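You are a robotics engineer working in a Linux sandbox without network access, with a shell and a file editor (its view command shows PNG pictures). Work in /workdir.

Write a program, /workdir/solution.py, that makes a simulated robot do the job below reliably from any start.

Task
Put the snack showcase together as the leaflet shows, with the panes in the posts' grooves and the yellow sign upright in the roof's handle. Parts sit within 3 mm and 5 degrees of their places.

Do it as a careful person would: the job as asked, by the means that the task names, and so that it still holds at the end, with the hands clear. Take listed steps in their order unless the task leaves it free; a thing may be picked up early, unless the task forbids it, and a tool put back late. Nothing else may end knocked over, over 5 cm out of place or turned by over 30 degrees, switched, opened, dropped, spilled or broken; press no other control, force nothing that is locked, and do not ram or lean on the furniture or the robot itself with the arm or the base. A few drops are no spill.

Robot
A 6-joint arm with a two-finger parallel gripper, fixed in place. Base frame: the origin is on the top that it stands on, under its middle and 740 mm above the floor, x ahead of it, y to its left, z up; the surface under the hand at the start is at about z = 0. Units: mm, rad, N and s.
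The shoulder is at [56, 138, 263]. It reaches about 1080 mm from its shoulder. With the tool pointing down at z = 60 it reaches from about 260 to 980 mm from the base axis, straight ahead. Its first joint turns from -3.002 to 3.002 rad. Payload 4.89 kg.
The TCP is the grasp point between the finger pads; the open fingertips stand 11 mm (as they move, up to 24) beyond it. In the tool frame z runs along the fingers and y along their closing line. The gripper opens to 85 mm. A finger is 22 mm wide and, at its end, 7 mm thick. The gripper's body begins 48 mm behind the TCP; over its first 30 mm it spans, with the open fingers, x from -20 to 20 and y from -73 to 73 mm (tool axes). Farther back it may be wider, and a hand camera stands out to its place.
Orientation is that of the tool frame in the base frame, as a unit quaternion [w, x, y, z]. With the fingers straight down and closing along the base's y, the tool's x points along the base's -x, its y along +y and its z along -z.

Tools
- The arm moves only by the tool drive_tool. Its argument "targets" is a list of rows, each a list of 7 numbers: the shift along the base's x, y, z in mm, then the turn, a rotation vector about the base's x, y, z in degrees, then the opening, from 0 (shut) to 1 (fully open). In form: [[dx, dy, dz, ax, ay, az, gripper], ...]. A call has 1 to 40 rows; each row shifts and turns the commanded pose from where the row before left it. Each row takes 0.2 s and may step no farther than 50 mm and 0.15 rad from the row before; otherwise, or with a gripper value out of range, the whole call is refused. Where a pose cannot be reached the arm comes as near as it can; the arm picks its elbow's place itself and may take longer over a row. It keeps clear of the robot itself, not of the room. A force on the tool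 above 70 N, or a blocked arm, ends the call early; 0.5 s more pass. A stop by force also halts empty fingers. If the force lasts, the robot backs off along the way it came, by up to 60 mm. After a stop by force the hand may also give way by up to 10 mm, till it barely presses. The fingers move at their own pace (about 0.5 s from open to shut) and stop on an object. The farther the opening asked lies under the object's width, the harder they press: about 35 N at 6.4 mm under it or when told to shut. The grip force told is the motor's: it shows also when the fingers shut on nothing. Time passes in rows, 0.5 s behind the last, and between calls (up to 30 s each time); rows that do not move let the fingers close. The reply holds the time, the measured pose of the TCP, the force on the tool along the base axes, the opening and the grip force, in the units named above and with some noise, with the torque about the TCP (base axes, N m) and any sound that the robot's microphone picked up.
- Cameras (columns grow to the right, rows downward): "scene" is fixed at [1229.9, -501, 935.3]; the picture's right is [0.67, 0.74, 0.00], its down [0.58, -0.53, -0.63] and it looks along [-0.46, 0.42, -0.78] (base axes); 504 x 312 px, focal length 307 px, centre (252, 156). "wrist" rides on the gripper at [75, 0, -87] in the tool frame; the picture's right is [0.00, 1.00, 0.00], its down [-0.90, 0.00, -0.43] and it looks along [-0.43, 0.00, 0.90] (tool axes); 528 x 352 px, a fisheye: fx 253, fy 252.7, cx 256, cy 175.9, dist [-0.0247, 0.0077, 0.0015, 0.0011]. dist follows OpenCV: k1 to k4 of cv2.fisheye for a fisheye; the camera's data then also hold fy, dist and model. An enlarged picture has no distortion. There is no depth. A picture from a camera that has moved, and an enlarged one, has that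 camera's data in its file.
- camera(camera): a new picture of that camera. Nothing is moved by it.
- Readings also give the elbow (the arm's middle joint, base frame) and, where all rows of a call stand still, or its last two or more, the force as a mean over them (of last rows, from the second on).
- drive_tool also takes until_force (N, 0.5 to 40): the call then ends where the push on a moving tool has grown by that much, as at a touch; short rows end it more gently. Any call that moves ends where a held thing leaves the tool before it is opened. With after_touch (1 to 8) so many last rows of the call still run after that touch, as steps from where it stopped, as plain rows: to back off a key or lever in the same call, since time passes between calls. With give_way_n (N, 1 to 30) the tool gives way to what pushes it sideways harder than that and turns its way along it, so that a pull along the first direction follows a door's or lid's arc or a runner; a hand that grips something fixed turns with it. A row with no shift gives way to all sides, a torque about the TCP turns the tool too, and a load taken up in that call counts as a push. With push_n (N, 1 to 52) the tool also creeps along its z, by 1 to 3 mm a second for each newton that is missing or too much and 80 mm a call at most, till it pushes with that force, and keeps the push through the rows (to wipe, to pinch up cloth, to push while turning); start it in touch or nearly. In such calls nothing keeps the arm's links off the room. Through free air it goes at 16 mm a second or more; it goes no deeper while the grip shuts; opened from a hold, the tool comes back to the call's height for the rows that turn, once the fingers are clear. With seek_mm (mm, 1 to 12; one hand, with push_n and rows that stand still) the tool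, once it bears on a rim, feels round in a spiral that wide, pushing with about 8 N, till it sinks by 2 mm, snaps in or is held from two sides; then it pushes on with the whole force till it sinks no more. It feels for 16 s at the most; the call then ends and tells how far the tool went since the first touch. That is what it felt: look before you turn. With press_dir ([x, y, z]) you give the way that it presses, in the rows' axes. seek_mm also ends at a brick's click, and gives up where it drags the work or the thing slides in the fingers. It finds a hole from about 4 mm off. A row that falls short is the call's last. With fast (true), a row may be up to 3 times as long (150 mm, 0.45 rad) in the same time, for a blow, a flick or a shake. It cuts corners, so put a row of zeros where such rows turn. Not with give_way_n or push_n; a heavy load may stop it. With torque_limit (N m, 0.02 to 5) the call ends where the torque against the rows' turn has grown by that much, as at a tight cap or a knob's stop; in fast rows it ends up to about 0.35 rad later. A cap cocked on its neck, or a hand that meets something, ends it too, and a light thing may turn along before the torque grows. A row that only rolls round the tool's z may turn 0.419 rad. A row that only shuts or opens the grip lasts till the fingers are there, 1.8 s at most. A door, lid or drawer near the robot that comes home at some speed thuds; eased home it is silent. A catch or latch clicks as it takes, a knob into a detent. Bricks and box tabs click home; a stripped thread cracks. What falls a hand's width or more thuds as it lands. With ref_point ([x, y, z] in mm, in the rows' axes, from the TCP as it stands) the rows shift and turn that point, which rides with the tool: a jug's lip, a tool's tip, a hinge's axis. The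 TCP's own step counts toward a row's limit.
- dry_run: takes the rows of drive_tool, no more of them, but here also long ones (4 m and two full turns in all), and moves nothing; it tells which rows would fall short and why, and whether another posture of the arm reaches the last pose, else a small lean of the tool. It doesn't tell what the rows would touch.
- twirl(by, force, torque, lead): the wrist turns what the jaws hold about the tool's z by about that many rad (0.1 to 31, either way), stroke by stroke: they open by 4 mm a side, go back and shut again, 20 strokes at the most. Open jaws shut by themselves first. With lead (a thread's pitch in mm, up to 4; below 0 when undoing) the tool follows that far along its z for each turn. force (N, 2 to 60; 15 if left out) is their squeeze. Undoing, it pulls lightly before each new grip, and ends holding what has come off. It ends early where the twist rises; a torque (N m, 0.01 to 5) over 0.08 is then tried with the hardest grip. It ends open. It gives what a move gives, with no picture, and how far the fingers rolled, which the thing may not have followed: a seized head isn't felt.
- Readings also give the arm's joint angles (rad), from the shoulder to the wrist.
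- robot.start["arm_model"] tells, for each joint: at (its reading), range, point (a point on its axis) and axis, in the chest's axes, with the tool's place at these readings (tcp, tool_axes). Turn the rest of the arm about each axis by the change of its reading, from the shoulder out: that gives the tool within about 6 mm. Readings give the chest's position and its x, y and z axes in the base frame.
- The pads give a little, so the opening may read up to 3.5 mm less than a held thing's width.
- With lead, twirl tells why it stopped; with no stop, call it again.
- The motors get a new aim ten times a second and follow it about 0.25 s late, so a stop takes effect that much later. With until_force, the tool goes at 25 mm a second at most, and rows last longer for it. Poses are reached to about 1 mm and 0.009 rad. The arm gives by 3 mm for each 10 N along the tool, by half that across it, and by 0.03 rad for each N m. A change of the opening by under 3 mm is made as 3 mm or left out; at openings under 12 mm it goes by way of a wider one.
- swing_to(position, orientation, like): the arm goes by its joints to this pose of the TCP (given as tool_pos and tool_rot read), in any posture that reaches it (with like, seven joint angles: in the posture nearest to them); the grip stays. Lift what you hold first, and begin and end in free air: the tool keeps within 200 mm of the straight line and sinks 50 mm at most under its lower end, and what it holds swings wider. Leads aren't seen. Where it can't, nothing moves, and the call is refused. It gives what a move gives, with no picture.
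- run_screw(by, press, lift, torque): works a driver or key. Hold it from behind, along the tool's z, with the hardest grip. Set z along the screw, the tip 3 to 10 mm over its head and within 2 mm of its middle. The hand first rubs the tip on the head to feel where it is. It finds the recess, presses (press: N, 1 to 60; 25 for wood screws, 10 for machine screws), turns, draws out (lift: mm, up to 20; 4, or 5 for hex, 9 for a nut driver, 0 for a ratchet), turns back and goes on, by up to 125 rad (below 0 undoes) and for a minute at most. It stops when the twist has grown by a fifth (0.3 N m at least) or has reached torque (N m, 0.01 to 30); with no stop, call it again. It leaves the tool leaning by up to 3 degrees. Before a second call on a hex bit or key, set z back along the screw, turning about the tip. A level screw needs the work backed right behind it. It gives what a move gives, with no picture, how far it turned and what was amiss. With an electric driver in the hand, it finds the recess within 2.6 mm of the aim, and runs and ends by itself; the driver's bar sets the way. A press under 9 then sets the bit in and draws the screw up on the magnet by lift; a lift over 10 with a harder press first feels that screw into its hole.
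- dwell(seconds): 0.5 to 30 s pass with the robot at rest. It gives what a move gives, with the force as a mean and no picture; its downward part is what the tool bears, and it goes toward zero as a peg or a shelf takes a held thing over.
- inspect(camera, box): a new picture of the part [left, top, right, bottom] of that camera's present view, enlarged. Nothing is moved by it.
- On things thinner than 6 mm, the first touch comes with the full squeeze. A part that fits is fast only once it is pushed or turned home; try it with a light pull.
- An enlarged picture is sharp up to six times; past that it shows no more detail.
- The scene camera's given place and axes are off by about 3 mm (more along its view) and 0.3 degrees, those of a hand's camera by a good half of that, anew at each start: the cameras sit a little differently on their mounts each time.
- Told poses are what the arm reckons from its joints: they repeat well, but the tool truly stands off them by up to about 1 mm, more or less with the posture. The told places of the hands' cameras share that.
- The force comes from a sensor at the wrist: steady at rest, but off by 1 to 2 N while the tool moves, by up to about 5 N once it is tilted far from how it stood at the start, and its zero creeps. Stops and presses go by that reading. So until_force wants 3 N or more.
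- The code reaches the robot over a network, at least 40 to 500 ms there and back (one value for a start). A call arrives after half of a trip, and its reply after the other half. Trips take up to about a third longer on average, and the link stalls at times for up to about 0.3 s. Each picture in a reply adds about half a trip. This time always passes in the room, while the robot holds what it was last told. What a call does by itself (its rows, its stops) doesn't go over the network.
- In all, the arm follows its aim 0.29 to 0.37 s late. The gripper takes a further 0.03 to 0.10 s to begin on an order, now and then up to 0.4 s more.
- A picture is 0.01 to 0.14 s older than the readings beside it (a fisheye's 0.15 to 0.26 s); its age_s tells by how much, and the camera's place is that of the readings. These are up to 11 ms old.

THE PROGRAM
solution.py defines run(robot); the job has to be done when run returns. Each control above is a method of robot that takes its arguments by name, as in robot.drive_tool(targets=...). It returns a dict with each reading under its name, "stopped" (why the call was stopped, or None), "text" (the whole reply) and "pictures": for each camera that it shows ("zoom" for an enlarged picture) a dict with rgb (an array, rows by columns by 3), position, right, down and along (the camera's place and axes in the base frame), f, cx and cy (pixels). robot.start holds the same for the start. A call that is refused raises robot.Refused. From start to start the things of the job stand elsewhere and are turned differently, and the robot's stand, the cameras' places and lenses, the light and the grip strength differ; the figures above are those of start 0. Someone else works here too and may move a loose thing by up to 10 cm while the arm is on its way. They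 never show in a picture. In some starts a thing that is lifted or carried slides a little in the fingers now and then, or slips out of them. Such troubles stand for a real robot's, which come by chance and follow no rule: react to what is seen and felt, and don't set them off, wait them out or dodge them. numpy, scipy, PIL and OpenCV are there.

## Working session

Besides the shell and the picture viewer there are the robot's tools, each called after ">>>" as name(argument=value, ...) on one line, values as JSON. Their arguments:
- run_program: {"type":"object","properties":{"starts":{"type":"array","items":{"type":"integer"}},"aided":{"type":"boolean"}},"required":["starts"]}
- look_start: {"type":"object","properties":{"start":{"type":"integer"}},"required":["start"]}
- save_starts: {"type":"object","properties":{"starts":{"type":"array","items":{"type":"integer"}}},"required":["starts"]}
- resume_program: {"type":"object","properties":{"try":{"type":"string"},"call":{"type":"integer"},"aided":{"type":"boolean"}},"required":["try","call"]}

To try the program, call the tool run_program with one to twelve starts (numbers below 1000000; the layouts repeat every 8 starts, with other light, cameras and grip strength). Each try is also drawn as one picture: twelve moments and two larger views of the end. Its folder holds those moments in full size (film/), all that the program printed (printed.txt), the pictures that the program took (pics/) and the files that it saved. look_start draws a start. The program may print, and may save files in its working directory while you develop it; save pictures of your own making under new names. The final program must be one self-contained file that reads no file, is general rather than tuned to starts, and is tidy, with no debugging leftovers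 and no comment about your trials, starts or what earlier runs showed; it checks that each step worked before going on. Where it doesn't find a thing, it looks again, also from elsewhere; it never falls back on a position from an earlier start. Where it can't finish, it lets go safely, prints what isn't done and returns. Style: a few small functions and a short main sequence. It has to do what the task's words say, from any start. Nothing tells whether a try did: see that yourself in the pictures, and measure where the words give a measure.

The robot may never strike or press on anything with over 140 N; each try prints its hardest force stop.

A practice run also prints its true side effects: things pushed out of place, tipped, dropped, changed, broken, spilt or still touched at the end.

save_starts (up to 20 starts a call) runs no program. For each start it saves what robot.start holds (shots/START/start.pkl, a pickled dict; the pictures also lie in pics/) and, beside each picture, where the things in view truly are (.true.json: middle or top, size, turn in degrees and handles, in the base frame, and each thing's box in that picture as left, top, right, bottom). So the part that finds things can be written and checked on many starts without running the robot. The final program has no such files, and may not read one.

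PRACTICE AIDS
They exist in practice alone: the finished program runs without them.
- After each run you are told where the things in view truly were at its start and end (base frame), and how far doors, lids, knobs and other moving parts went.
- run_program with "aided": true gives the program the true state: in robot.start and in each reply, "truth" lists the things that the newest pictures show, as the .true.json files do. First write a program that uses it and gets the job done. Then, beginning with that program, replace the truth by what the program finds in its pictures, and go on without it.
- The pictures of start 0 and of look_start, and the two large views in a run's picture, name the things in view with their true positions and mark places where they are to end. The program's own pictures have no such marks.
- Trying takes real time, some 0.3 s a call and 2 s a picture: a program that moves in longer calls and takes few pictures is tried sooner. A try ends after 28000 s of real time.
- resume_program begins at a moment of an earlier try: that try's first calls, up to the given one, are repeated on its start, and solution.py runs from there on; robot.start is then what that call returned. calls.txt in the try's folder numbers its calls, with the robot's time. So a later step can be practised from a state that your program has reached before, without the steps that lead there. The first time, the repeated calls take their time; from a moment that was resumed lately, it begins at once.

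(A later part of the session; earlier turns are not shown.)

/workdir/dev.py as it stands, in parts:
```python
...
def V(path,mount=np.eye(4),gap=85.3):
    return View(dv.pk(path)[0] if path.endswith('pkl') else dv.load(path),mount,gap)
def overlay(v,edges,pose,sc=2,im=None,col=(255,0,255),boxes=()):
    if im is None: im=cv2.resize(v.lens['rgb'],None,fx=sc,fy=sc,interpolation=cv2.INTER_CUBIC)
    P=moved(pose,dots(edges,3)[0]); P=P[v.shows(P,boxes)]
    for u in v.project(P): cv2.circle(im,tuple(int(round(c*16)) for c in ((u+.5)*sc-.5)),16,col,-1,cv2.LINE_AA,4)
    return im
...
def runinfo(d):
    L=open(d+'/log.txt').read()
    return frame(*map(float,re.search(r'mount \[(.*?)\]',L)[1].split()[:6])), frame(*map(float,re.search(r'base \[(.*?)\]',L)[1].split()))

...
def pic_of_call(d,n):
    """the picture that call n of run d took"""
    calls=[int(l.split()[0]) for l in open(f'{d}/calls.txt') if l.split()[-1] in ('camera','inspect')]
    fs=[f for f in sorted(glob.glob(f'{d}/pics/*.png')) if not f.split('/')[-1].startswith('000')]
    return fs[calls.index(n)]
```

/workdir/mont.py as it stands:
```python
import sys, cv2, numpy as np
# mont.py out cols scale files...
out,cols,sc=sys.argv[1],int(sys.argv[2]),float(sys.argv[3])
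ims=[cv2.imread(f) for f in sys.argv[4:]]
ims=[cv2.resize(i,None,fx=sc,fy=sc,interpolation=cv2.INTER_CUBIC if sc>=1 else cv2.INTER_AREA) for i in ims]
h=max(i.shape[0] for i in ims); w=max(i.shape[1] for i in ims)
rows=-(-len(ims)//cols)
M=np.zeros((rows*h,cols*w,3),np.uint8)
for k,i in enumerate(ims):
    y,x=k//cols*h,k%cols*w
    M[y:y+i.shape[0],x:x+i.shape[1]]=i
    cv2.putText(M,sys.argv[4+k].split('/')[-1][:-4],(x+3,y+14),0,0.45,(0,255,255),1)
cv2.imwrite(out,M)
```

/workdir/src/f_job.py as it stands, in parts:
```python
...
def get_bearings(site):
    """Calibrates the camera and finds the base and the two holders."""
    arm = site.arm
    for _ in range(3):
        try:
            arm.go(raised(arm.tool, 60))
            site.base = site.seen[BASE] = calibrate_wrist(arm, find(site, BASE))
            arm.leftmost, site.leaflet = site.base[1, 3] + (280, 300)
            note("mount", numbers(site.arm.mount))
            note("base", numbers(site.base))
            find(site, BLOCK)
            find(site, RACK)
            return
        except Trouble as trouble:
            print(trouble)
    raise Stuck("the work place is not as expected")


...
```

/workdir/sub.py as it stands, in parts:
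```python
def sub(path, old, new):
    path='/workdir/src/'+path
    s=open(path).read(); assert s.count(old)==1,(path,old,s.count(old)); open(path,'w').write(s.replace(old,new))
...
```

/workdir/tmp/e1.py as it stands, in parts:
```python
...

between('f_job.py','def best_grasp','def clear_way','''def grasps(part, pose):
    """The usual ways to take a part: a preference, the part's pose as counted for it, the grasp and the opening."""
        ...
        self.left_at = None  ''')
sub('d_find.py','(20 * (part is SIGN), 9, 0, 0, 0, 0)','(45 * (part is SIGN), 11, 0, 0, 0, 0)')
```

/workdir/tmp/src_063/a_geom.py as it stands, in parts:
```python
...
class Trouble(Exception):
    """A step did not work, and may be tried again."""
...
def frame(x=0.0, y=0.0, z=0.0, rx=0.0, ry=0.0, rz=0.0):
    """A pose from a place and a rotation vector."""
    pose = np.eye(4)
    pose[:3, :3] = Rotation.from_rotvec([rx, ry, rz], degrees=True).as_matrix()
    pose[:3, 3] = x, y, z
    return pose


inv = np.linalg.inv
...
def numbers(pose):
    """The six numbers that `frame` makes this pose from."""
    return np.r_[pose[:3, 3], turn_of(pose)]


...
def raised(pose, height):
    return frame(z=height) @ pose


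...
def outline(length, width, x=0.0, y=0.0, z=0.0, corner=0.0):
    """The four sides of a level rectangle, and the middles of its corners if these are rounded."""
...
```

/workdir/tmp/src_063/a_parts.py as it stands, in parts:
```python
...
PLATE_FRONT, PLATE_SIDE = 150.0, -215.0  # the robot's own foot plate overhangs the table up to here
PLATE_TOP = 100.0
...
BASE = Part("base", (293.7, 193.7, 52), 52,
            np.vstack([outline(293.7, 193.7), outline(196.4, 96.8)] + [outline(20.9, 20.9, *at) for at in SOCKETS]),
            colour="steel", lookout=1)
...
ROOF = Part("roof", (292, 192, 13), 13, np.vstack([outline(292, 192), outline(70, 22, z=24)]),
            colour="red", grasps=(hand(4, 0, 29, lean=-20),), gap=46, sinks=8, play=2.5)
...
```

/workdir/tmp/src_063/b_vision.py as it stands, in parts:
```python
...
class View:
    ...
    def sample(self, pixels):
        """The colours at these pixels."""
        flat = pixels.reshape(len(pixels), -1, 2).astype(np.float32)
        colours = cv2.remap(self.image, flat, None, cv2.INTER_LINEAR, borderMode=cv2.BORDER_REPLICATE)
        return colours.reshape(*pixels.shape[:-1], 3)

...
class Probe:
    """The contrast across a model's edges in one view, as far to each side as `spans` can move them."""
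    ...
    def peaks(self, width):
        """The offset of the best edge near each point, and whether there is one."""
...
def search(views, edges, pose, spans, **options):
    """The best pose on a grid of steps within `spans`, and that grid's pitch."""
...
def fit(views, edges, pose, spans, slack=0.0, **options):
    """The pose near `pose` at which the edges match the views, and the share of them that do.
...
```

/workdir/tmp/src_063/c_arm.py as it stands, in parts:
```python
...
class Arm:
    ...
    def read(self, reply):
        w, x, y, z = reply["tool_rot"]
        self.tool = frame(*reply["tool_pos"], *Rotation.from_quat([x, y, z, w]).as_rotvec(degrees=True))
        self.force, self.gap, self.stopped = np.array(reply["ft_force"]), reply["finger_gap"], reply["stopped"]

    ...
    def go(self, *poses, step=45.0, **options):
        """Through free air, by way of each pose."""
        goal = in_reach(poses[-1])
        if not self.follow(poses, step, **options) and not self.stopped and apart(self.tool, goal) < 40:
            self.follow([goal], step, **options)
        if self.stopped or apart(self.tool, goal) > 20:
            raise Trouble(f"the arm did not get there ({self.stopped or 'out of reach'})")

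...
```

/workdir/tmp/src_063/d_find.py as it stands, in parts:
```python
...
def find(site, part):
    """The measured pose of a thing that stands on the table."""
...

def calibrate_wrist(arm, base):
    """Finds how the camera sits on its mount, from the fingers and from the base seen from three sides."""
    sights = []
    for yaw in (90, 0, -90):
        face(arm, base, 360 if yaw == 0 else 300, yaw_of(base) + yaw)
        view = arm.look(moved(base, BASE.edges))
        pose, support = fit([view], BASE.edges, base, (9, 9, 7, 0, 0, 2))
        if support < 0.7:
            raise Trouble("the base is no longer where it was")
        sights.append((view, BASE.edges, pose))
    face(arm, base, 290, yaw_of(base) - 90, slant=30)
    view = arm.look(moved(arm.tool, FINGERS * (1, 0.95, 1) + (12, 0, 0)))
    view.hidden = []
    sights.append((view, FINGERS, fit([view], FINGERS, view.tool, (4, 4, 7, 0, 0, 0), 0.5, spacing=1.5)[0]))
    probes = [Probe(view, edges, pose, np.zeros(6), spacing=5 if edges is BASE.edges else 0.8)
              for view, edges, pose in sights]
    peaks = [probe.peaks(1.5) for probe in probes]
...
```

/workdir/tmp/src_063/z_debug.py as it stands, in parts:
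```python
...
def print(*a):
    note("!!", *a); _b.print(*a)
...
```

View /workdir/tmp/v.jpg

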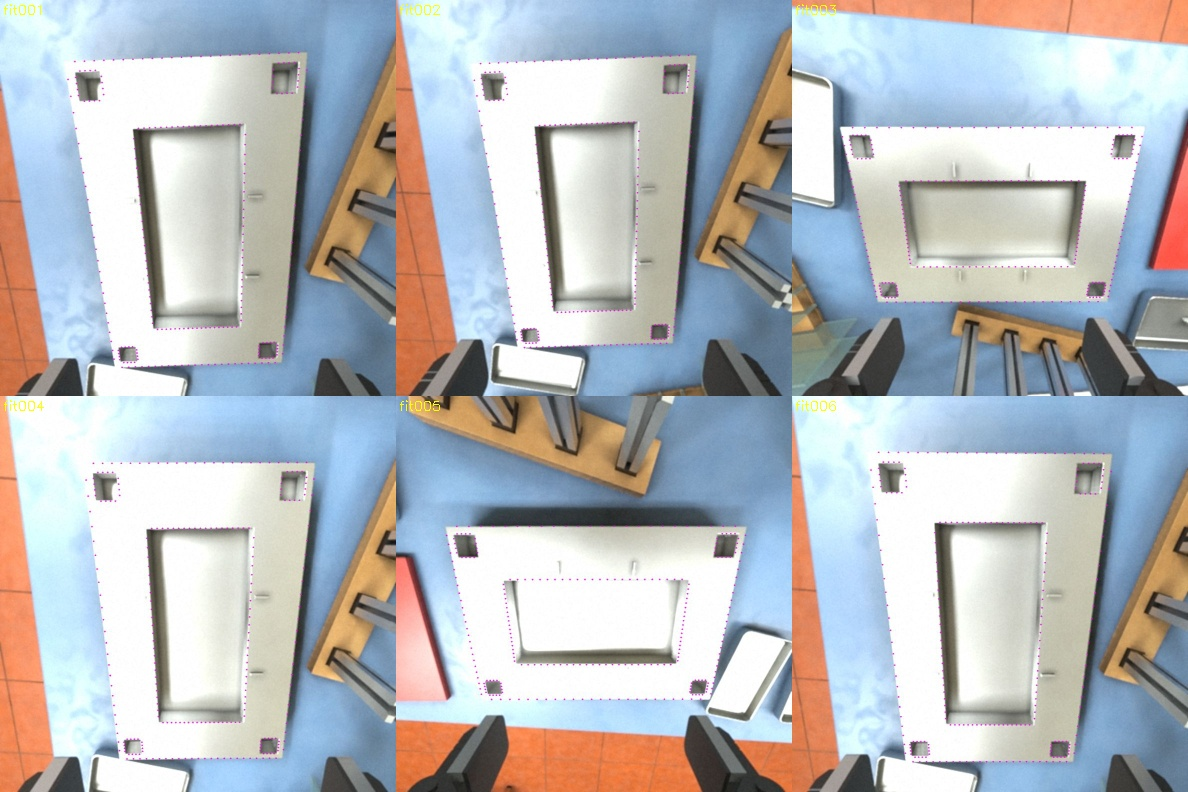

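```bash
cd /workdir && cat > tmp/c133.py <<'EOF'
exec(open('dev.py').read())
d='runs/065_start133'
fs=[f for f in sorted(glob.glob(d+'/pics/*_zoom.png'))]
base=frame(605.4,-149.8,52,rz=4.06)
for f in fs[:5]+fs[9:10]+fs[14:15]:
    v=V(f); out=[]
    for slack in (0,(0,0,0,1,1,0)):
        p,s=fit([v],BASE.edges,base,(9,9,7,0,0,2),slack); out+= [numbers(inv(base)@p),round(s,2)]
    pr=Probe(v,BASE.edges,p,np.zeros(6)); o,fd=pr.peaks(1.0)
    lo=np.min([v.sample(pr.pixels+k*pr.normals).min(-1) for k in (-3,0,3)],0)
    raw=(lo/16)**2-8
    print(f[-12:],*out,"missing",np.mean(~fd).round(2),"blown",np.mean(raw>240).round(2),"blown&missing",np.mean((raw>240)&~fd).round(2))
    # what a base that has been moved would score
    print("   moved:",[round(fit([v],BASE.edges,base@frame(x,y,rz=r),(9,9,7,0,0,2),(0,0,0,1,1,0))[1],2) for x,y,r in ((30,0,0),(0,30,0),(48,0,0),(0,48,0),(60,0,0),(0,-48,0),(0,0,8),(20,20,0),(14,0,0),(0,14,0))])
EOF
python3 tmp/c133.py
# brightness over all runs: share of blown pixels in the first base zoom
python3 - <<'EOF'
import glob,cv2,numpy as np,re
r={}
for d in sorted(glob.glob('/workdir/runs/*_start*')):
    s=int(re.search(r'start(\d+)',d)[1]); z=sorted(glob.glob(d+'/pics/*_zoom.png'))
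    if s in r or not z or int(d.split('/')[-1][:3])<16: continue
    if not z[0].split('/')[-1].startswith('00'): continue
    im=cv2.imread(z[0]); r[s]=(round(float((im.min(-1)>245).mean()),3),int(im.mean()))
print(len(r)); print(sorted(r.items(),key=lambda k:-k[1][0])[:10]); print(sorted(r.items(),key=lambda k:k[1][1])[:8])
EOF
```

```text
008_zoom.png [ 0.04 -0.06 -3.32 -0.    0.    0.12] 0.83 [ 0.11  0.18 -2.52 -0.86  0.28  0.04] 0.91 missing 0.01 blown 0.01 blown&missing 0.01
   moved: [np.float64(0.48), np.float64(0.45), np.float64(0.55), np.float64(0.56), np.float64(0.56), np.float64(0.48), np.float64(0.33), np.float64(0.31), np.float64(0.59), np.float64(0.64)]
009_zoom.png [ 0.08 -0.01 -3.33 -0.    0.    0.13] 0.83 [ 0.15  0.23 -2.44 -0.88  0.3   0.03] 0.89 missing 0.01 blown 0.01 blown&missing 0.01
   moved: [np.float64(0.5), np.float64(0.44), np.float64(0.5), np.float64(0.5), np.float64(0.46), np.float64(0.53), np.float64(0.36), np.float64(0.31), np.float64(0.58), np.float64(0.62)]
013_zoom.png [-0.33 -0.88 -3.38 -0.   -0.    0.07] 0.91 [-0.44 -0.8  -3.17 -0.37 -0.07  0.04] 0.9 missing 0.0 blown 0.0 blown&missing 0.0
   moved: [np.float64(0.51), np.float64(0.51), np.float64(0.51), np.float64(0.55), np.float64(0.51), np.float64(0.47), np.float64(0.28), np.float64(0.31), np.float64(0.6), np.float64(0.68)]
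017_zoom.png [-0.14 -0.05 -3.51 -0.    0.    0.09] 0.78 [-0.12  0.18 -2.41 -0.96  0.24 -0.04] 0.85 missing 0.03 blown 0.04 blown&missing 0.01
   moved: [np.float64(0.48), np.float64(0.43), np.float64(0.48), np.float64(0.51), np.float64(0.48), np.float64(0.46), np.float64(0.35), np.float64(0.33), np.float64(0.6), np.float64(0.63)]
021_zoom.png [ 0.46 -0.93 -1.76 -0.    0.    0.07] 0.57 [ 0.53 -0.79 -1.51 -0.78  0.13  0.03] 0.57 missing 0.24 blown 0.22 blown&missing 0.18
   moved: [np.float64(0.38), np.float64(0.4), np.float64(0.42), np.float64(0.4), np.float64(0.37), np.float64(0.31), np.float64(0.3), np.float64(0.39), np.float64(0.56), np.float64(0.37)]
039_zoom.png [ 0.69 -1.   -1.92 -0.    0.    0.12] 0.62 [ 0.8  -0.83 -1.73 -0.73  0.13  0.1 ] 0.59 missing 0.2 blown 0.19 blown&missing 0.15
   moved: [np.float64(0.42), np.float64(0.42), np.float64(0.43), np.float64(0.39), np.float64(0.38), np.float64(0.34), np.float64(0.29), np.float64(0.42), np.float64(0.57), np.float64(0.52)]
057_zoom.png [ 0.72 -0.86 -2.25 -0.    0.    0.15] 0.65 [ 0.8  -0.74 -1.92 -0.77  0.2   0.08] 0.6 missing 0.2 blown 0.2 blown&missing 0.15
   moved: [np.float64(0.41), np.float64(0.44), np.float64(0.42), np.float64(0.4), np.float64(0.4), np.float64(0.33), np.float64(0.29), np.float64(0.35), np.float64(0.48), np.float64(0.54)]
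139
[(133, (0.163, 182)), (63, (0.101, 147)), (57, (0.088, 154)), (56, (0.077, 146)), (79, (0.057, 133)), (23, (0.056, 144)), (68, (0.049, 128)), (92, (0.049, 139)), (44, (0.045, 124)), (49, (0.042, 132))]
[(86, (0.0, 93)), (34, (0.0, 97)), (26, (0.0, 98)), (36, (0.0, 98)), (16, (0.0, 99)), (77, (0.0, 99)), (97, (0.0, 99)), (138, (0.0, 99))]
```

```bash
cd /workdir && python3 - <<'EOF'
from sub import *
sub('d_find.py','def calibrate_wrist(arm, base):','def calibrate_wrist(arm, base, least_support):')
sub('d_find.py','''        if support < 0.7:
            raise Trouble("the base is no longer where it was")''','''        if support < least_support:
            raise Trouble("the base is not to be seen where it was")''')
sub('f_job.py','''    for _ in range(3):
        try:
            arm.go(raised(arm.tool, 60))
            site.base = site.seen[BASE] = calibrate_wrist(arm, find(site, BASE))''','''    for least_support in (0.7, 0.5, 0.4):    # glare can wash out some of the base's edges
        try:
            arm.go(raised(arm.tool, 60))
            site.base = site.seen[BASE] = calibrate_wrist(arm, find(site, BASE), least_support)''')
EOF
./build.sh dev
```

```text
(no output)
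```

>>> run_program(starts=[133])

```text
start 133: the program ran to its end; ended at 1070 s after 626 calls; force stops 0; side effects: none; picture: runs/066_start133/film.png
truly, at the start (base frame, mm): showcase base middle [605.0, -151.0, 29.0], turned 4.0 degrees; water pan middle [283.0, -17.0, 14.0], turned 0.0 degrees; snack tray middle [822.0, -222.0, 10.0], turned -9.0 degrees; snack tray middle [926.0, -222.0, 10.0], turned 1.0 degrees; snack tray middle [1054.0, -192.0, 10.0], turned -1.0 degrees; corner post middle [450.0, 43.0, 84.0], turned -12.0 degrees; corner post middle [508.0, 30.0, 84.0], turned -12.0 degrees; corner post middle [567.0, 18.0, 84.0], turned -12.0 degrees; corner post middle [626.0, 6.0, 84.0], turned -12.0 degrees; short pane middle [937.0, -17.0, 70.0], turned 14.0 degrees; short pane middle [929.0, 15.0, 70.0], turned 14.0 degrees; long pane middle [921.0, 47.0, 70.0], turned 14.0 degrees; long pane middle [914.0, 79.0, 70.0], turned 14.0 degrees; showcase roof middle [243.0, -205.0, 20.0], turned 4.0 degrees; snack sign middle [945.0, -51.0, 36.0], turned 14.0 degrees; leaflet middle [326.0, 229.0, 133.0], turned 8.0 degrees
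truly, at the end (base frame, mm): showcase base middle [605.0, -151.0, 29.0], turned 4.0 degrees; snack tray middle [605.0, -151.0, 62.0], turned 4.0 degrees; snack tray middle [683.0, -145.0, 62.0], turned 4.0 degrees; snack tray middle [528.0, -156.0, 62.0], turned 4.0 degrees; corner post middle [470.0, -81.0, 102.0], turned 4.0 degrees; corner post middle [481.0, -240.0, 102.0], turned 4.0 degrees; corner post middle [741.0, -221.0, 102.0], turned 4.0 degrees; short pane middle [476.0, -160.0, 116.0], turned 94.0 degrees; short pane middle [735.0, -142.0, 116.0], turned 94.0 degrees; long pane middle [600.0, -71.0, 116.0], turned 4.0 degrees; long pane middle [611.0, -231.0, 116.0], turned 4.0 degrees; showcase roof middle [605.0, -152.0, 192.0], turned 4.0 degrees; snack sign middle [606.0, -151.0, 228.0], turned 4.0 degrees; post block middle [538.0, 24.0, 12.0], turned -12.0 degrees
the base is not to be seen where it was
tray: it is no longer where it was
post: it does not go home
post: it does not go home
sign: no sign is to be seen
sign: no sign is to be seen
sign: it slipped out of the fingers
the showcase is together
```

```bash
cd /workdir && grep -E ' (see|hold|base|mount|follow|lower|seek|rebase|!!) |sup 0\.[0-6]' runs/066_start133/log.txt | cut -c1-150
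```

```text
[17:28]   fit5 n=24 [ 606.25 -150.64   49.88] 4.22 d [ 0.8  -0.89 -2.12 -0.    0.    0.14] sup 0.63
[17:28] !! the base is not to be seen where it was
[31:52]   fit10 n=24 [ 606.24 -150.9    49.83] 4.2 d [ 0.87 -1.18 -2.17 -0.    0.    0.18] sup 0.52
[34:55] mount [ 0.1   1.25 -3.63 -0.07 -0.14  0.07]
[34:55] base [ 605.53 -150.67   52.      0.      0.      4.  ]
[63:110] base [ 0.73 -0.5   1.75 -0.    0.    0.09] 0.72
[64:110] hold water pan [ 0.27  0.02  0.43 -0.02 -1.08  0.05] 0.96
[67:118] lower water pan True [ 0.03  0.03  0.06  0.23 -0.37 -0.25] [ 0.4 -0.9 -0.4]
[79:134] see water pan [ 0.49 -0.17  3.03 -0.21  0.06 -0.26] 0.94
[98:168] base [ 0.91 -0.88  1.11  0.    0.   -0.11] 0.79
[99:168]   fit20 n=9 [ 609.21 -214.47  121.09] 3.66 d [ 0.49  0.11  0.02  0.12 -0.19  0.  ] sup 0.65
[99:168] hold tray [ 0.49  0.11  0.02  0.12 -0.19  0.  ] 0.65
[99:168] hold tray [-1.2   0.1   4.51  0.2   0.45  0.06] 0.94
[101:172] lower tray True [-0.1  -0.06 -1.41 -0.1  -0.13  0.07] [-0.3  0.2  1.3]
[113:186] see tray [-0.96  0.4  -0.38 -0.52  0.21 -0.18] 0.74
[123:207]   fit24 n=9 [ 926.12 -223.72   19.71] 0.88 d [ 0.84 -2.12 -0.29  0.02 -0.02  0.22] sup 0.19
[123:207] !! tray: it is no longer where it was
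[131:215]   fit25 n=8 [ 947.49 -234.57   19.51] 7.86 d [ 22.09 -13.21  -0.49  -0.02   0.03   7.2 ] sup 0.24
[165:300] base [-0.49 -1.47  1.59 -0.    0.   -0.12] 0.79
[166:300] hold tray [ 1.94  0.07  0.11  0.68 -1.64  0.21] 0.88
[170:307] lower tray True [ 0.08 -0.17  1.07  0.08 -0.02  0.1 ] [-1.3 -0.2  0.4]
[182:321] see tray [ 0.72  0.7  -0.21 -0.99 -2.87 -0.06] 0.74
[200:356] base [ 0.13 -0.21  0.89  0.   -0.   -0.19] 0.8
[201:356] hold tray [-0.04  0.08 -0.08 -0.21  0.52 -0.03] 0.97
[208:367] lower tray True [-0.76 -0.02  0.24  0.5  -0.19  0.12] [-1.   0.5  1. ]
[220:382] see tray [-1.24  0.61  0.93 -0.36  0.61 -0.49] 0.88
[226:389] see post [-1.02  0.5   0.    0.    0.   -0.02] 0.89
[237:412] base [ 0.09 -0.58  1.45  0.   -0.    0.08] 1.0
[238:412] hold post [-1.21  0.04 -0.36  0.13 -0.15 -0.04] 0.92
[243:422] lower post True [ 0.49 -0.23  0.65  0.11 -0.08  0.06] [-0.4 -0.3  1.2]
[248:428] see post [-0.53  0.32  0.    0.    0.   -0.01] 0.98
[254:435] see post [-1.04  0.43  0.    0.    0.   -0.04] 0.88
[265:457] base [-0.17 -0.26  0.48  0.    0.    0.13] 0.97
[266:457] hold post [-1.49  0.   -0.37 -0.   -0.2   0.01] 0.93
[272:467] lower post True [-0.06  0.36 30.57 -0.11  0.13  0.  ] [-0.5  0.   1. ]
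[272:467] !! post: it does not go home
[277:470] base [-0.04 -0.17  0.53  0.    0.    0.05] 0.95
[278:470] hold post [ 0.11 -0.01 -0.24 -0.14  0.23  0.  ] 0.97
[280:475] lower post True [ 0.35 -0.19  0.71 -0.1  -0.21  0.  ] [-0.7 -0.2  1.4]
[285:481] see post [-0.48 -0.42  0.    0.    0.   -0.19] 0.94
[291:488] see post [-0.91  0.33  0.    0.    0.   -0.02] 0.86
[301:508] base [ 0.65 -0.92  1.19 -0.   -0.    0.6 ] 0.9
[302:508] hold post [-1.03  0.13 -0.41  0.21 -0.22  0.04] 0.96
[306:517] lower post True [ 0.73 -0.28  1.    0.03  0.09 -0.14] [-0.8 -0.2  1.4]
[311:523] see post [-1.04  0.16  0.    0.    0.   -0.28] 0.98
[317:530] see post [-1.15  0.23  0.    0.    0.    0.  ] 0.9
[329:552] base [-1.59 -3.7   0.38 -0.    0.   -0.25] 0.8
[333:557] rebase [ 605.52 -151.16   52.      0.      0.      3.94]
[336:565]   fit56 n=23 [470.85 -79.9  222.77] 3.69 d [ 0.11  0.2   0.15 -0.32 -0.34 -0.01] sup 0.63
[336:565] hold post [ 0.11  0.2   0.15 -0.32 -0.34 -0.01] 0.63
[336:565] hold post [ 2.21 -0.08 25.42  0.06  2.76  0.06] 0.76
[336:565] hold post [-0.17  0.09 27.52 -0.37  0.79  0.04] 0.87
[338:569] lower post True [-0.56 -0.25 32.29  0.13 -0.1   0.25] [-0.4 -0.2  1.3]
[338:569] !! post: it does not go home
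[343:572] base [-1.69 -0.7   1.22 -0.    0.   -0.03] 0.85
[344:572] hold post [ 0.09  0.01  0.1  -0.08 -1.    0.13] 0.97
[349:582] lower post True [ 0.04 -0.61  2.38  0.01 -0.18  0.12] [-0.7 -0.2  1.7]
[354:588] see post [-1.13 -0.11  0.    0.    0.    0.06] 0.95
[360:599] see short pane [ 0.    4.8  -0.09 -2.17  0.    0.  ] 1.0
[370:619] base [-0.13 -0.46  0.41  0.    0.   -0.17] 0.96
[376:640] lower short pane True [-0.68 -0.05  0.33 -0.02 -0.42 -0.18] [ 0.4 -0.3 -0.8]
[385:650] see short pane [-0.    0.05 -0.   -0.02 -0.   -0.  ] 0.92
[391:659] see short pane [-0.   -2.58 -0.03  1.16  0.    0.  ] 1.0
[401:678] base [ 0.33 -0.21  1.2   0.    0.    0.29] 0.93
[407:699] lower short pane True [-0.2  -0.34  7.77 -0.    0.2  -0.19] [ 0.4 -0.4 -0.6]
[413:706] see short pane [ 0.    0.34 -0.   -0.15  0.    0.  ] 0.94
[419:715] see long pane [ 0.    0.57 -0.   -0.26  0.   -0.  ] 1.0
[433:740] base [ 1.39 -2.33  0.01 -0.   -0.   -0.49] 0.92
[437:743] rebase [ 605.54 -151.02   52.      0.      0.      3.84]
[449:771] lower long pane True [ 0.31  0.   -0.2  -0.08 -0.06  0.31] [-0.3 -0.2  0.6]
[455:779] see long pane [-0.    0.28 -0.   -0.13 -0.    0.  ] 1.0
[460:786] see long pane [-0.    5.67 -0.13 -2.56  0.   -0.  ] 1.0
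[470:806] base [-0.22  0.55  0.    0.   -0.    0.13] 0.97
[479:830] lower long pane True [ 0.3   0.34 -0.29 -0.02  0.05 -0.15] [-0.2 -0.6  1.5]
[485:837] see long pane [ 0.    0.49 -0.   -0.22  0.   -0.  ] 0.98
[489:840] follow [ 0.1  -0.09  0.    0.    0.    0.05] 1.0
[509:879]   fit79 n=8 [ 243.55 -204.77   13.6 ] 4.03 d [ 0.3  -0.09  0.6  -0.17  0.12 -0.08] sup 0.69
[518:902] hold roof [-0.52  0.07  0.15  0.04  0.21  0.09] 0.95
[523:910] lower roof True [-0.16 -0.44 -0.1   0.05  0.2   0.02] [ 0.2 -0.8 -2.4]
[535:925] see roof [-0.44 -0.71  0.82  0.03 -0.01  0.02] 0.78
[544:938]   fit83 n=6 [888.58 -65.44   7.35] 13.31 d [ 1.96 -0.42  1.35 -1.02 -0.05 -0.  ] sup 0.50
[544:938]   fit84 n=6 [906.74 -60.57   7.37] 13.37 d [ 5.75  0.14  1.37 -0.49 -0.05  0.06] sup 0.49
[544:938]   fit85 n=6 [914.54 -58.91   7.4 ] 13.33 d [-1.28 -0.04  1.4  -0.66 -0.03  0.02] sup 0.51
[544:938]   fit88 n=6 [960.87 -48.03   7.39] 13.31 d [ 1.32 -0.12  1.39 -0.75  0.05 -0.  ] sup 0.54
[544:938]   fit89 n=6 [977.03 -44.23   7.32] 13.31 d [ 2.91 -0.14  1.32 -0.78  0.05  0.  ] sup 0.52
[544:938]   fit90 n=6 [994.21 -40.2    7.2 ] 13.29 d [ 5.56 -0.17  1.2  -0.81  0.05 -0.02] sup 0.45
[544:938]   fit91 n=6 [1006.32  -37.96    7.28] 13.34 d [ 2.87 -0.79  1.28 -1.36  0.14  0.02] sup 0.43
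[544:938] see sign [-0.12  0.6   1.63 -0.6  -0.04 -0.1 ] 0.79
[544:938] !! sign: no sign is to be seen
[557:956]   fit93 n=6 [884.74 -65.81   7.58] 13.3 d [-1.93 -0.2   1.58 -3.38 -0.1  -0.01] sup 0.45
[557:956]   fit94 n=6 [902.03 -61.33   7.56] 13.33 d [ 0.93  0.17  1.56 -3.03 -0.04  0.02] sup 0.42
[557:956]   fit95 n=6 [916.83 -57.61   7.58] 13.4 d [ 1.19  0.39  1.58 -2.83  0.01  0.09] sup 0.50
[557:956]   fit96 n=6 [938.5  -53.67   7.6 ] 13.35 d [ 8.17 -0.78  1.6  -3.95  0.01  0.03] sup 0.61
[557:956]   fit97 n=6 [944.69 -51.12   7.59] 13.38 d [-0.21  0.28  1.59 -2.95  0.13  0.06] sup 0.69
[557:956]   fit98 n=6 [961.68 -47.9    7.58] 13.3 d [ 2.06 -0.5   1.58 -3.69  0.1  -0.02] sup 0.58
[557:956]   fit99 n=6 [976.8  -43.92   7.6 ] 13.33 d [ 2.7  -0.11  1.6  -0.32  0.08  0.01] sup 0.54
[557:956]   fit100 n=6 [993.94 -40.04   7.54] 13.32 d [ 5.27 -0.28  1.54 -0.51  0.11  0.  ] sup 0.48
[557:956]   fit101 n=6 [1006.53  -36.28    7.34] 13.31 d [ 3.38  0.48  1.34  0.23  0.09 -0.  ] sup 0.44
[557:956] see sign [-0.07  3.37  1.51 -2.95  0.13  0.06] 0.69
[557:956] !! sign: no sign is to be seen
[570:976]   fit103 n=6 [886.94 -64.84   7.23] 13.39 d [ 0.58  0.38  1.23 -0.   -0.03  0.08] sup 0.49
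[570:976]   fit104 n=6 [906.46 -60.26   7.24] 13.4 d [ 5.63  0.35  1.24 -0.07 -0.02  0.09] sup 0.46
[570:976]   fit105 n=6 [919.11 -58.36   7.3 ] 13.32 d [ 3.38 -0.71  1.3  -1.09 -0.01  0.01] sup 0.54
[570:976]   fit106 n=6 [938.56 -52.91   7.23] 13.35 d [ 8.56  0.11  1.23 -0.33 -0.02  0.04] sup 0.65
[570:976]   fit108 n=6 [960.89 -47.41   7.2 ] 13.33 d [ 1.55  0.32  1.2  -0.15  0.04  0.02] sup 0.46
[570:976]   fit109 n=6 [977.11 -44.5    7.18] 13.34 d [ 3.   -0.59  1.18 -1.02  0.08  0.03] sup 0.43
[570:976]   fit110 n=6 [994.16 -40.2    7.09] 13.35 d [ 5.59 -0.33  1.09 -0.79  0.11  0.04] sup 0.38
[570:976]   fit111 n=6 [1006.92  -36.53    6.99] 13.34 d [ 3.86  0.31  0.99 -0.18  0.08  0.03] sup 0.33
[570:976] see sign [-0.07  0.38  1.56 -0.94 -0.01 -0.03] 0.81
[581:1000] !! sign: it slipped out of the fingers
[589:1009]   fit112 n=24 [ 602.73 -152.5    51.15] 3.02 d [-2.9  -1.29 -0.85  0.04  0.12 -0.82] sup 0.20
[590:1009]   fit113 n=24 [ 599.64 -150.3    51.63] -2.21 d [-5.84  1.12 -0.37  0.03  0.03 -6.06] sup 0.30
[590:1009] follow [-5.84  1.12  0.    0.    0.   -6.06] 0.3
[596:1016]   fit114 n=6 [ 551.49 -154.74  198.22] 3.86 d [ 5.82 -0.08  0.22  3.19 -0.03  0.01] sup 0.24
[596:1016]   fit115 n=6 [ 568.58 -153.19  197.  ] 3.98 d [ 7.98  0.31 -1.    3.19  0.11  0.14] sup 0.36
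[596:1016]   fit116 n=6 [ 568.6  -153.33  196.88] 3.93 d [-7.02  0.17 -1.12  2.97  0.09  0.09] sup 0.35
[596:1016]   fit117 n=6 [ 591.93 -152.31  196.54] 3.7 d [ 1.33 -0.38 -1.46  2.16  0.04 -0.15] sup 0.26
[596:1016]   fit118 n=6 [ 602.37 -150.92  198.4 ] 3.82 d [-3.16  0.32  0.4   3.58  0.01 -0.02] sup 0.23
[596:1016]   fit119 n=6 [ 628.82 -149.8   195.62] 3.84 d [ 8.31 -0.34 -2.38 -0.63 -0.2  -0.01] sup 0.23
[596:1016]   fit120 n=6 [ 627.61 -149.19  197.29] 3.81 d [-7.86  0.35 -0.71  3.22  0.08 -0.03] sup 0.20
[596:1016]   fit121 n=6 [ 659.83 -147.14  197.82] 3.7 d [ 9.43  0.23 -0.18 -8.57 -0.05 -0.14] sup 0.21
[596:1016]   fit122 n=6 [ 673.98 -146.42  197.83] 3.73 d [ 8.59  0.01 -0.17 -8.58 -0.04 -0.11] sup 0.22
[596:1016] see sign [-36.9   -3.02  -1.09   3.19   0.11   0.14] 0.36
[602:1024]   fit123 n=6 [883.59 -67.21   7.18] 13.29 d [-3.17 -0.58  1.18 -1.03 -0.05  0.  ] sup 0.65
[602:1024]   fit124 n=6 [899.45 -63.16   7.16] 13.23 d [-1.81 -0.29  1.16 -0.73 -0.02 -0.06] sup 0.60
[602:1024]   fit127 n=6 [938.84 -53.27   7.14] 13.16 d [-6.19  0.29  1.14 -0.1  -0.02 -0.12] sup 0.65
[602:1024]   fit128 n=6 [963.51 -47.5    7.04] 13.14 d [ 4.14  0.24  1.04 -0.12  0.04 -0.15] sup 0.51
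[602:1024]   fit129 n=6 [976.41 -44.93   7.02] 13.16 d [ 2.28 -0.23  1.02 -0.54  0.08 -0.12] sup 0.44
[602:1024]   fit130 n=6 [985.71 -42.98   6.85] 13.24 d [-3.22 -0.46  0.85 -3.75  0.06 -0.04] sup 0.39
[602:1024]   fit131 n=6 [1008.9   -36.29    6.19] 13.22 d [ 5.89  0.72  0.19 -2.78  0.01 -0.06] sup 0.32
[602:1024] see sign [-23.03   0.43   1.28  -0.66   0.01  -0.17] 0.87
[612:1049] hold sign [-0.5   0.06 -0.1   0.05 -0.11  0.06] 1.0
[615:1055] lower sign True [ 0.23 -0.36  0.99  0.18 -0.07 -0.12] [-0.3  0.   1.4]
[624:1065]   fit133 n=6 [ 546.26 -154.58  198.67] 3.81 d [ 0.61  0.43  0.67  0.38 -0.03 -0.03] sup 0.63
[624:1065]   fit134 n=6 [ 562.61 -153.91  198.86] 3.74 d [ 1.97  0.    0.86 -0.02  0.02 -0.1 ] sup 0.59
[624:1065]   fit135 n=6 [ 576.52 -152.11  198.88] 3.86 d [ 0.97  0.86  0.88  0.83 -0.05  0.02] sup 0.64
[624:1065]   fit136 n=6 [ 582.03 -153.05  198.81] 3.79 d [-8.59 -0.44  0.81 -0.38 -0.01 -0.06] sup 0.65
[624:1065]   fit138 n=6 [ 621.61 -149.94  198.8 ] 3.78 d [ 1.11  0.01  0.8   0.14  0.02 -0.07] sup 0.69
[624:1065]   fit139 n=6 [ 638.28 -149.23  198.86] 3.73 d [ 2.78 -0.4   0.86 -0.22 -0.01 -0.11] sup 0.60
[624:1065]   fit140 n=6 [ 655.91 -147.22  198.97] 3.81 d [ 5.51  0.42  0.97  0.67  0.02 -0.03] sup 0.55
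[624:1065]   fit141 n=6 [ 655.72 -147.61  198.79] 3.81 d [-9.71  0.04  0.79  0.22  0.01 -0.03] sup 0.54
[624:1065] see sign [-0.36 -0.12  1.26 -0.05 -0.04 -0.34] 0.92
[624:1065] !! the showcase is together
```

```bash
cd /workdir && python3 - <<'EOF'
import glob,re,collections,numpy as np
S=collections.defaultdict(list)
for f in sorted(glob.glob('runs/*/log.txt')):
    run=f.split('/')[1]
    if int(run[:3])<47 and int(run[:3]) not in (31,32): continue
    for m in re.finditer(r'\] see (\w+ ?\w*) \[(.*?)\] (\S+)',open(f).read()):
        if m[1].strip()=='sign' and int(run[:3])<47: continue
        S[m[1].strip()].append((float(m[3]),run))
for k,v in S.items():
    a=np.array([x[0] for x in v]); print(k,len(a),np.histogram(a,np.arange(0.3,1.06,0.05))[0])
    print('    ',sorted([(s,r[:3]+'_'+r[9:]) for s,r in v if 0.55<s<(0.88 if k=='sign' else 0.78)])[:30])
print(np.arange(0.3,1.06,0.05).round(2))
EOF
cd runs/066_start133 && python3 ../../mont.py ../../tmp/v.jpg 3 0.45 fit087.jpg fit097.jpg fit107.jpg fit022.jpg fit029.jpg fit079.jpg
```

```text
water pan 63 [ 0  0  0  0  0  1  1  0  0  0  0  5 15 30 11]
     [(0.58, '055_106'), (0.63, '055_101')]
tray 194 [ 5  1  0  0  0  0  0  0  2  1 13 34 77 57  0]
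     [(0.74, '066_133'), (0.74, '066_133'), (0.75, '032_93')]
post 452 [  0   0   0   0   0   0   0   0   0   0   1  42 186 186  37]
     []
short pane 288 [ 8  7  2  0  0  0  2  0  0  2  9 22 58 66 61]
     [(0.6, '032_86'), (0.6, '032_86')]
long pane 289 [ 15   6   2   0   0   0   0   0   0   0   3   1   7  69 115]
     []
roof 40 [ 0  0  1  0  0  0  0  0  0  7 26  6  0  0  0]
     [(0.77, '055_103')]
sign 57 [ 0  1  0  0  0  0  0  1  0  1  1 22 21  3  0]
     [(0.69, '066_133'), (0.79, '066_133'), (0.81, '066_133'), (0.85, '061_0'), (0.86, '055_96'), (0.87, '066_133')]
[0.3  0.35 0.4  0.45 0.5  0.55 0.6  0.65 0.7  0.75 0.8  0.85 0.9  0.95
 1.   1.05]
```

View /workdir/tmp/v.jpg

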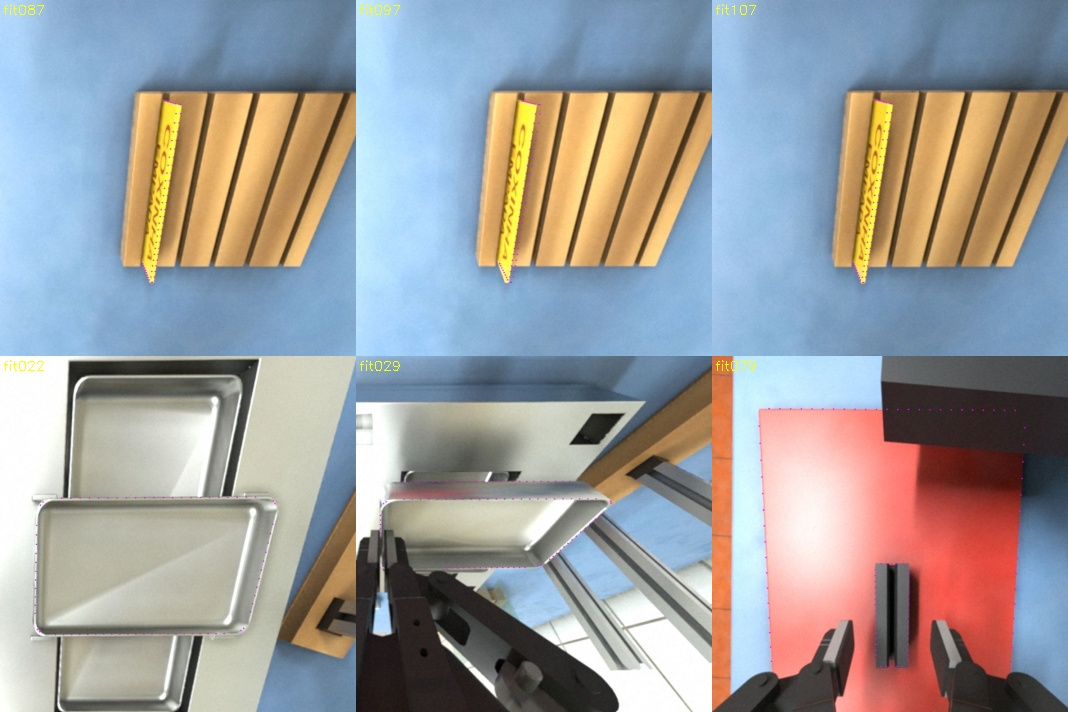

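```bash
cd /workdir && python3 - <<'EOF'
import glob,re,collections,numpy as np
S=collections.defaultdict(list)
for f in sorted(glob.glob('runs/*/log.txt')):
    run=f.split('/')[1]
    if int(run[:3])<25 or not glob.glob(f'runs/{run}/fit001.jpg'): continue
    for m in re.finditer(r'fit(\d+) n=(\d+) \[(.*?)\] \S+ d \[(.*?)\] sup (\S+)',open(f).read()):
        n=int(m[2]); z=float(m[3].split()[2]); s=float(m[5])
        k={(8,13):'roof',(8,20):'tray',(9,20):'trayclose',(8,28):'pan',(4,24):'block',(14,26):'rack',(24,52):'base'}
        for (a,b),name in k.items():
            if a==n and abs(z-b)<3.4: S[name].append((s,run[:3]+'_'+run[9:]+'#'+m[1]))
print(' '*14,np.arange(0.4,1.06,0.05).round(2))
for k,v in S.items():
    a=np.array([x[0] for x in v]); print(k.ljust(10),len(a),np.histogram(a,np.arange(0.4,1.06,0.05))[0])
    lim=0.55 if k=='rack' else 0.5 if k=='trayclose' else 0.7
    print('    ',sorted([(s,r) for s,r in v if lim-0.12<s<lim+0.04])[:24])
EOF
```

```text
               [0.4  0.45 0.5  0.55 0.6  0.65 0.7  0.75 0.8  0.85 0.9  0.95 1.   1.05]
base       1047 [  0   0   1   0   2   1   0   7   5   3  17 221 788]
     [(0.61, '025_56#1'), (0.63, '066_133#5'), (0.68, '029_70#59')]
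block      464 [  0   0   0   0   0   0   0  16 105 149 105  89   0]
     []
rack       657 [  0   0   0   0   0  21  66  92  91  97 181 106   0]
     []
pan        250 [  2   3   3   2   1   1   1   0   1   4  17 154  53]
     [(0.59, '027_65#30'), (0.61, '027_64#57'), (0.66, '027_65#24'), (0.73, '051_14#35')]
tray       454 [  0   4   7   6   0   0   1   1  10  21  29 329  42]
     [(0.73, '032_90#26')]
trayclose  304 [  1   1   0   0   0   1   4   8  12  24  91 149   9]
     [(0.41, '055_99#14'), (0.46, '051_12#14')]
roof       149 [ 2  0  2  1  0  3  9  2 22 44 36 24  1]
     [(0.66, '051_11#123'), (0.68, '032_93#64'), (0.69, '066_133#79'), (0.7, '031_83#66'), (0.71, '025_59#57'), (0.71, '029_75#60'), (0.71, '055_99#63'), (0.72, '055_107#66'), (0.73, '026_59#3'), (0.73, '027_67#58'), (0.73, '032_91#63')]
```

```bash
cd /workdir && cat > tmp/croof.py <<'EOF'
exec(open('dev.py').read())
ims=[]
for run,n in (('051_start11',123),('032_start93',64),('066_start133',79),('031_start83',66),('025_start59',57),('055_start99',63),('055_start107',66),('032_start91',63)):
    d='runs/'+run; L=open(d+'/log.txt').read()
    m=re.search(r'\[(\d+):\d+\]   fit%d n=8 \[(.*?)\] (\S+)'%n,L); x,y,z=map(float,m[2].split())
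    v=V(pic_of_call(d,int(m[1])),runinfo(d)[0]); g=frame(x+3,y-2,13,rz=float(m[3])+1); out=[]
    for boxes in ([],[(np.eye(4),(-200,PLATE_SIDE,45),(PLATE_FRONT,200,PLATE_TOP))],[(np.eye(4),(-200,PLATE_SIDE,60),(PLATE_FRONT,200,PLATE_TOP))]):
        p,s=fit([v],ROOF.edges,g,(20,20,0,0,0,7),(0,0,1.5,.3,.3,0),boxes=boxes); out+=[numbers(p)[[0,1,2,5]],round(s,2)]
    print(run,*out)
    im=overlay(v,ROOF.edges,p,1,boxes=boxes)
    pl=np.vstack([outline(350,415,-25,-7.5,z) for z in (60,100)]); im=overlay(v,pl,np.eye(4),1,im,(0,255,0))
    ims.append(cv2.resize(im,(330,330))[:,:,::-1])
cv2.imwrite('tmp/v.jpg',np.vstack([np.hstack(ims[:4]),np.hstack(ims[4:])]))
EOF
python3 tmp/croof.py
```

```text
Traceback (most recent call last):
  File "/workdir/tmp/croof.py", line 8, in <module>
    p,s=fit([v],ROOF.edges,g,(20,20,0,0,0,7),(0,0,1.5,.3,.3,0),boxes=boxes); out+=[numbers(p)[[0,1,2,5]],round(s,2)]
        ~~~^^^^^^^^^^^^^^^^^^^^^^^^^^^^^^^^^^^^^^^^^^^^^^^^^^^^^^^^^^^^^^^^
  File "<string>", line 138, in fit
  File "<string>", line 120, in search
  File "<string>", line 78, in __init__
Trouble: too little of it is in view
```

View /workdir/tmp/v.jpg

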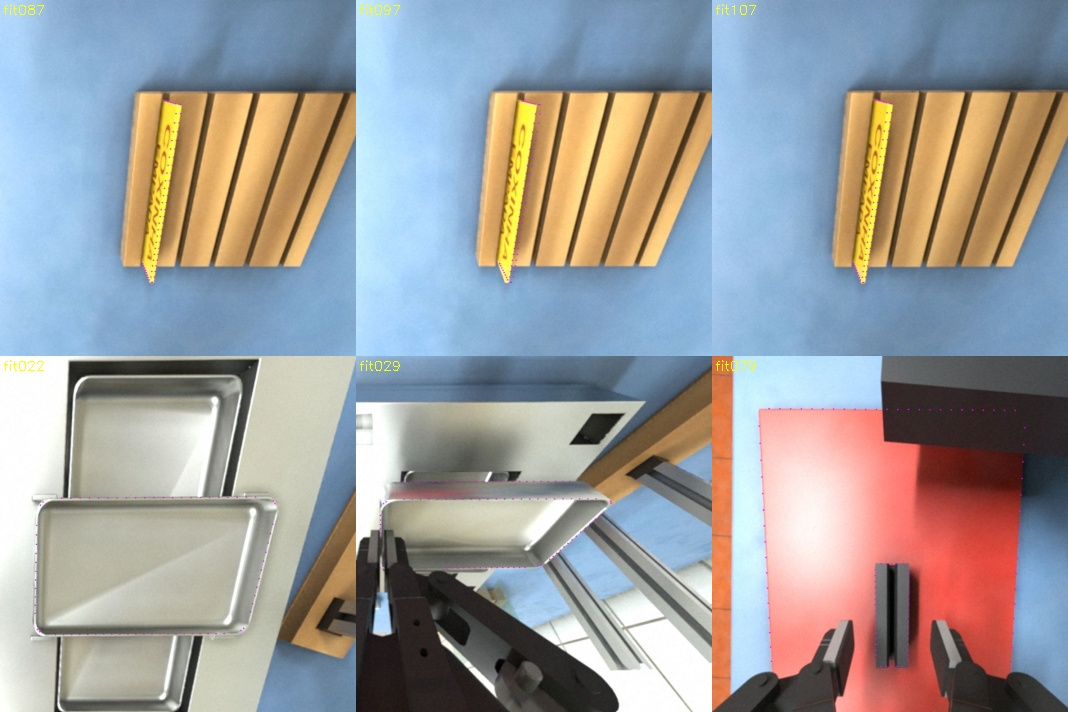

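```bash
cd /workdir && sed -i 's/pic_of_call(d,int(m\[1\]))/pic_of_fit(d,n)/' tmp/croof.py && python3 tmp/croof.py
```

```text
051_start11 [ 260.31 -162.16   13.18   -0.01] 0.87 [ 254.64 -162.15   13.22    0.07] 0.86 [ 254.64 -162.15   13.22    0.06] 0.88
032_start93 [ 244.32 -204.86   13.12    3.98] 0.67 [ 244.43 -204.85   13.13    3.96] 0.79 [ 244.4  -204.85   13.12    3.96] 0.79
066_start133 [ 243.79 -204.78   13.59    3.98] 0.69 [ 243.82 -204.77   13.59    3.97] 0.82 [ 243.76 -204.78   13.59    3.99] 0.82
031_start83 [ 262.14 -161.96   13.61   -0.04] 0.87 [ 254.45 -161.93   13.7     0.12] 0.94 [ 254.39 -161.94   13.69    0.08] 0.94
025_start59 [ 261.48 -162.29   13.6    -0.05] 0.9 [ 254.53 -162.3    13.8    -0.05] 0.94 [ 254.54 -162.3    13.8    -0.05] 0.94
055_start99 [ 261.93 -162.2    13.05    0.11] 0.85 [ 254.28 -162.21   13.14    0.13] 0.92 [ 254.27 -162.21   13.14    0.12] 0.92
055_start107 [ 262.23 -161.9    13.63   -0.02] 0.88 [ 254.7  -161.88   13.69    0.08] 0.94 [ 254.74 -161.88   13.68    0.07] 0.94
032_start91 [ 260.82 -161.47   13.49   -0.02] 0.88 [ 254.68 -161.46   13.57    0.16] 0.95 [ 254.69 -161.47   13.57    0.15] 0.95
```

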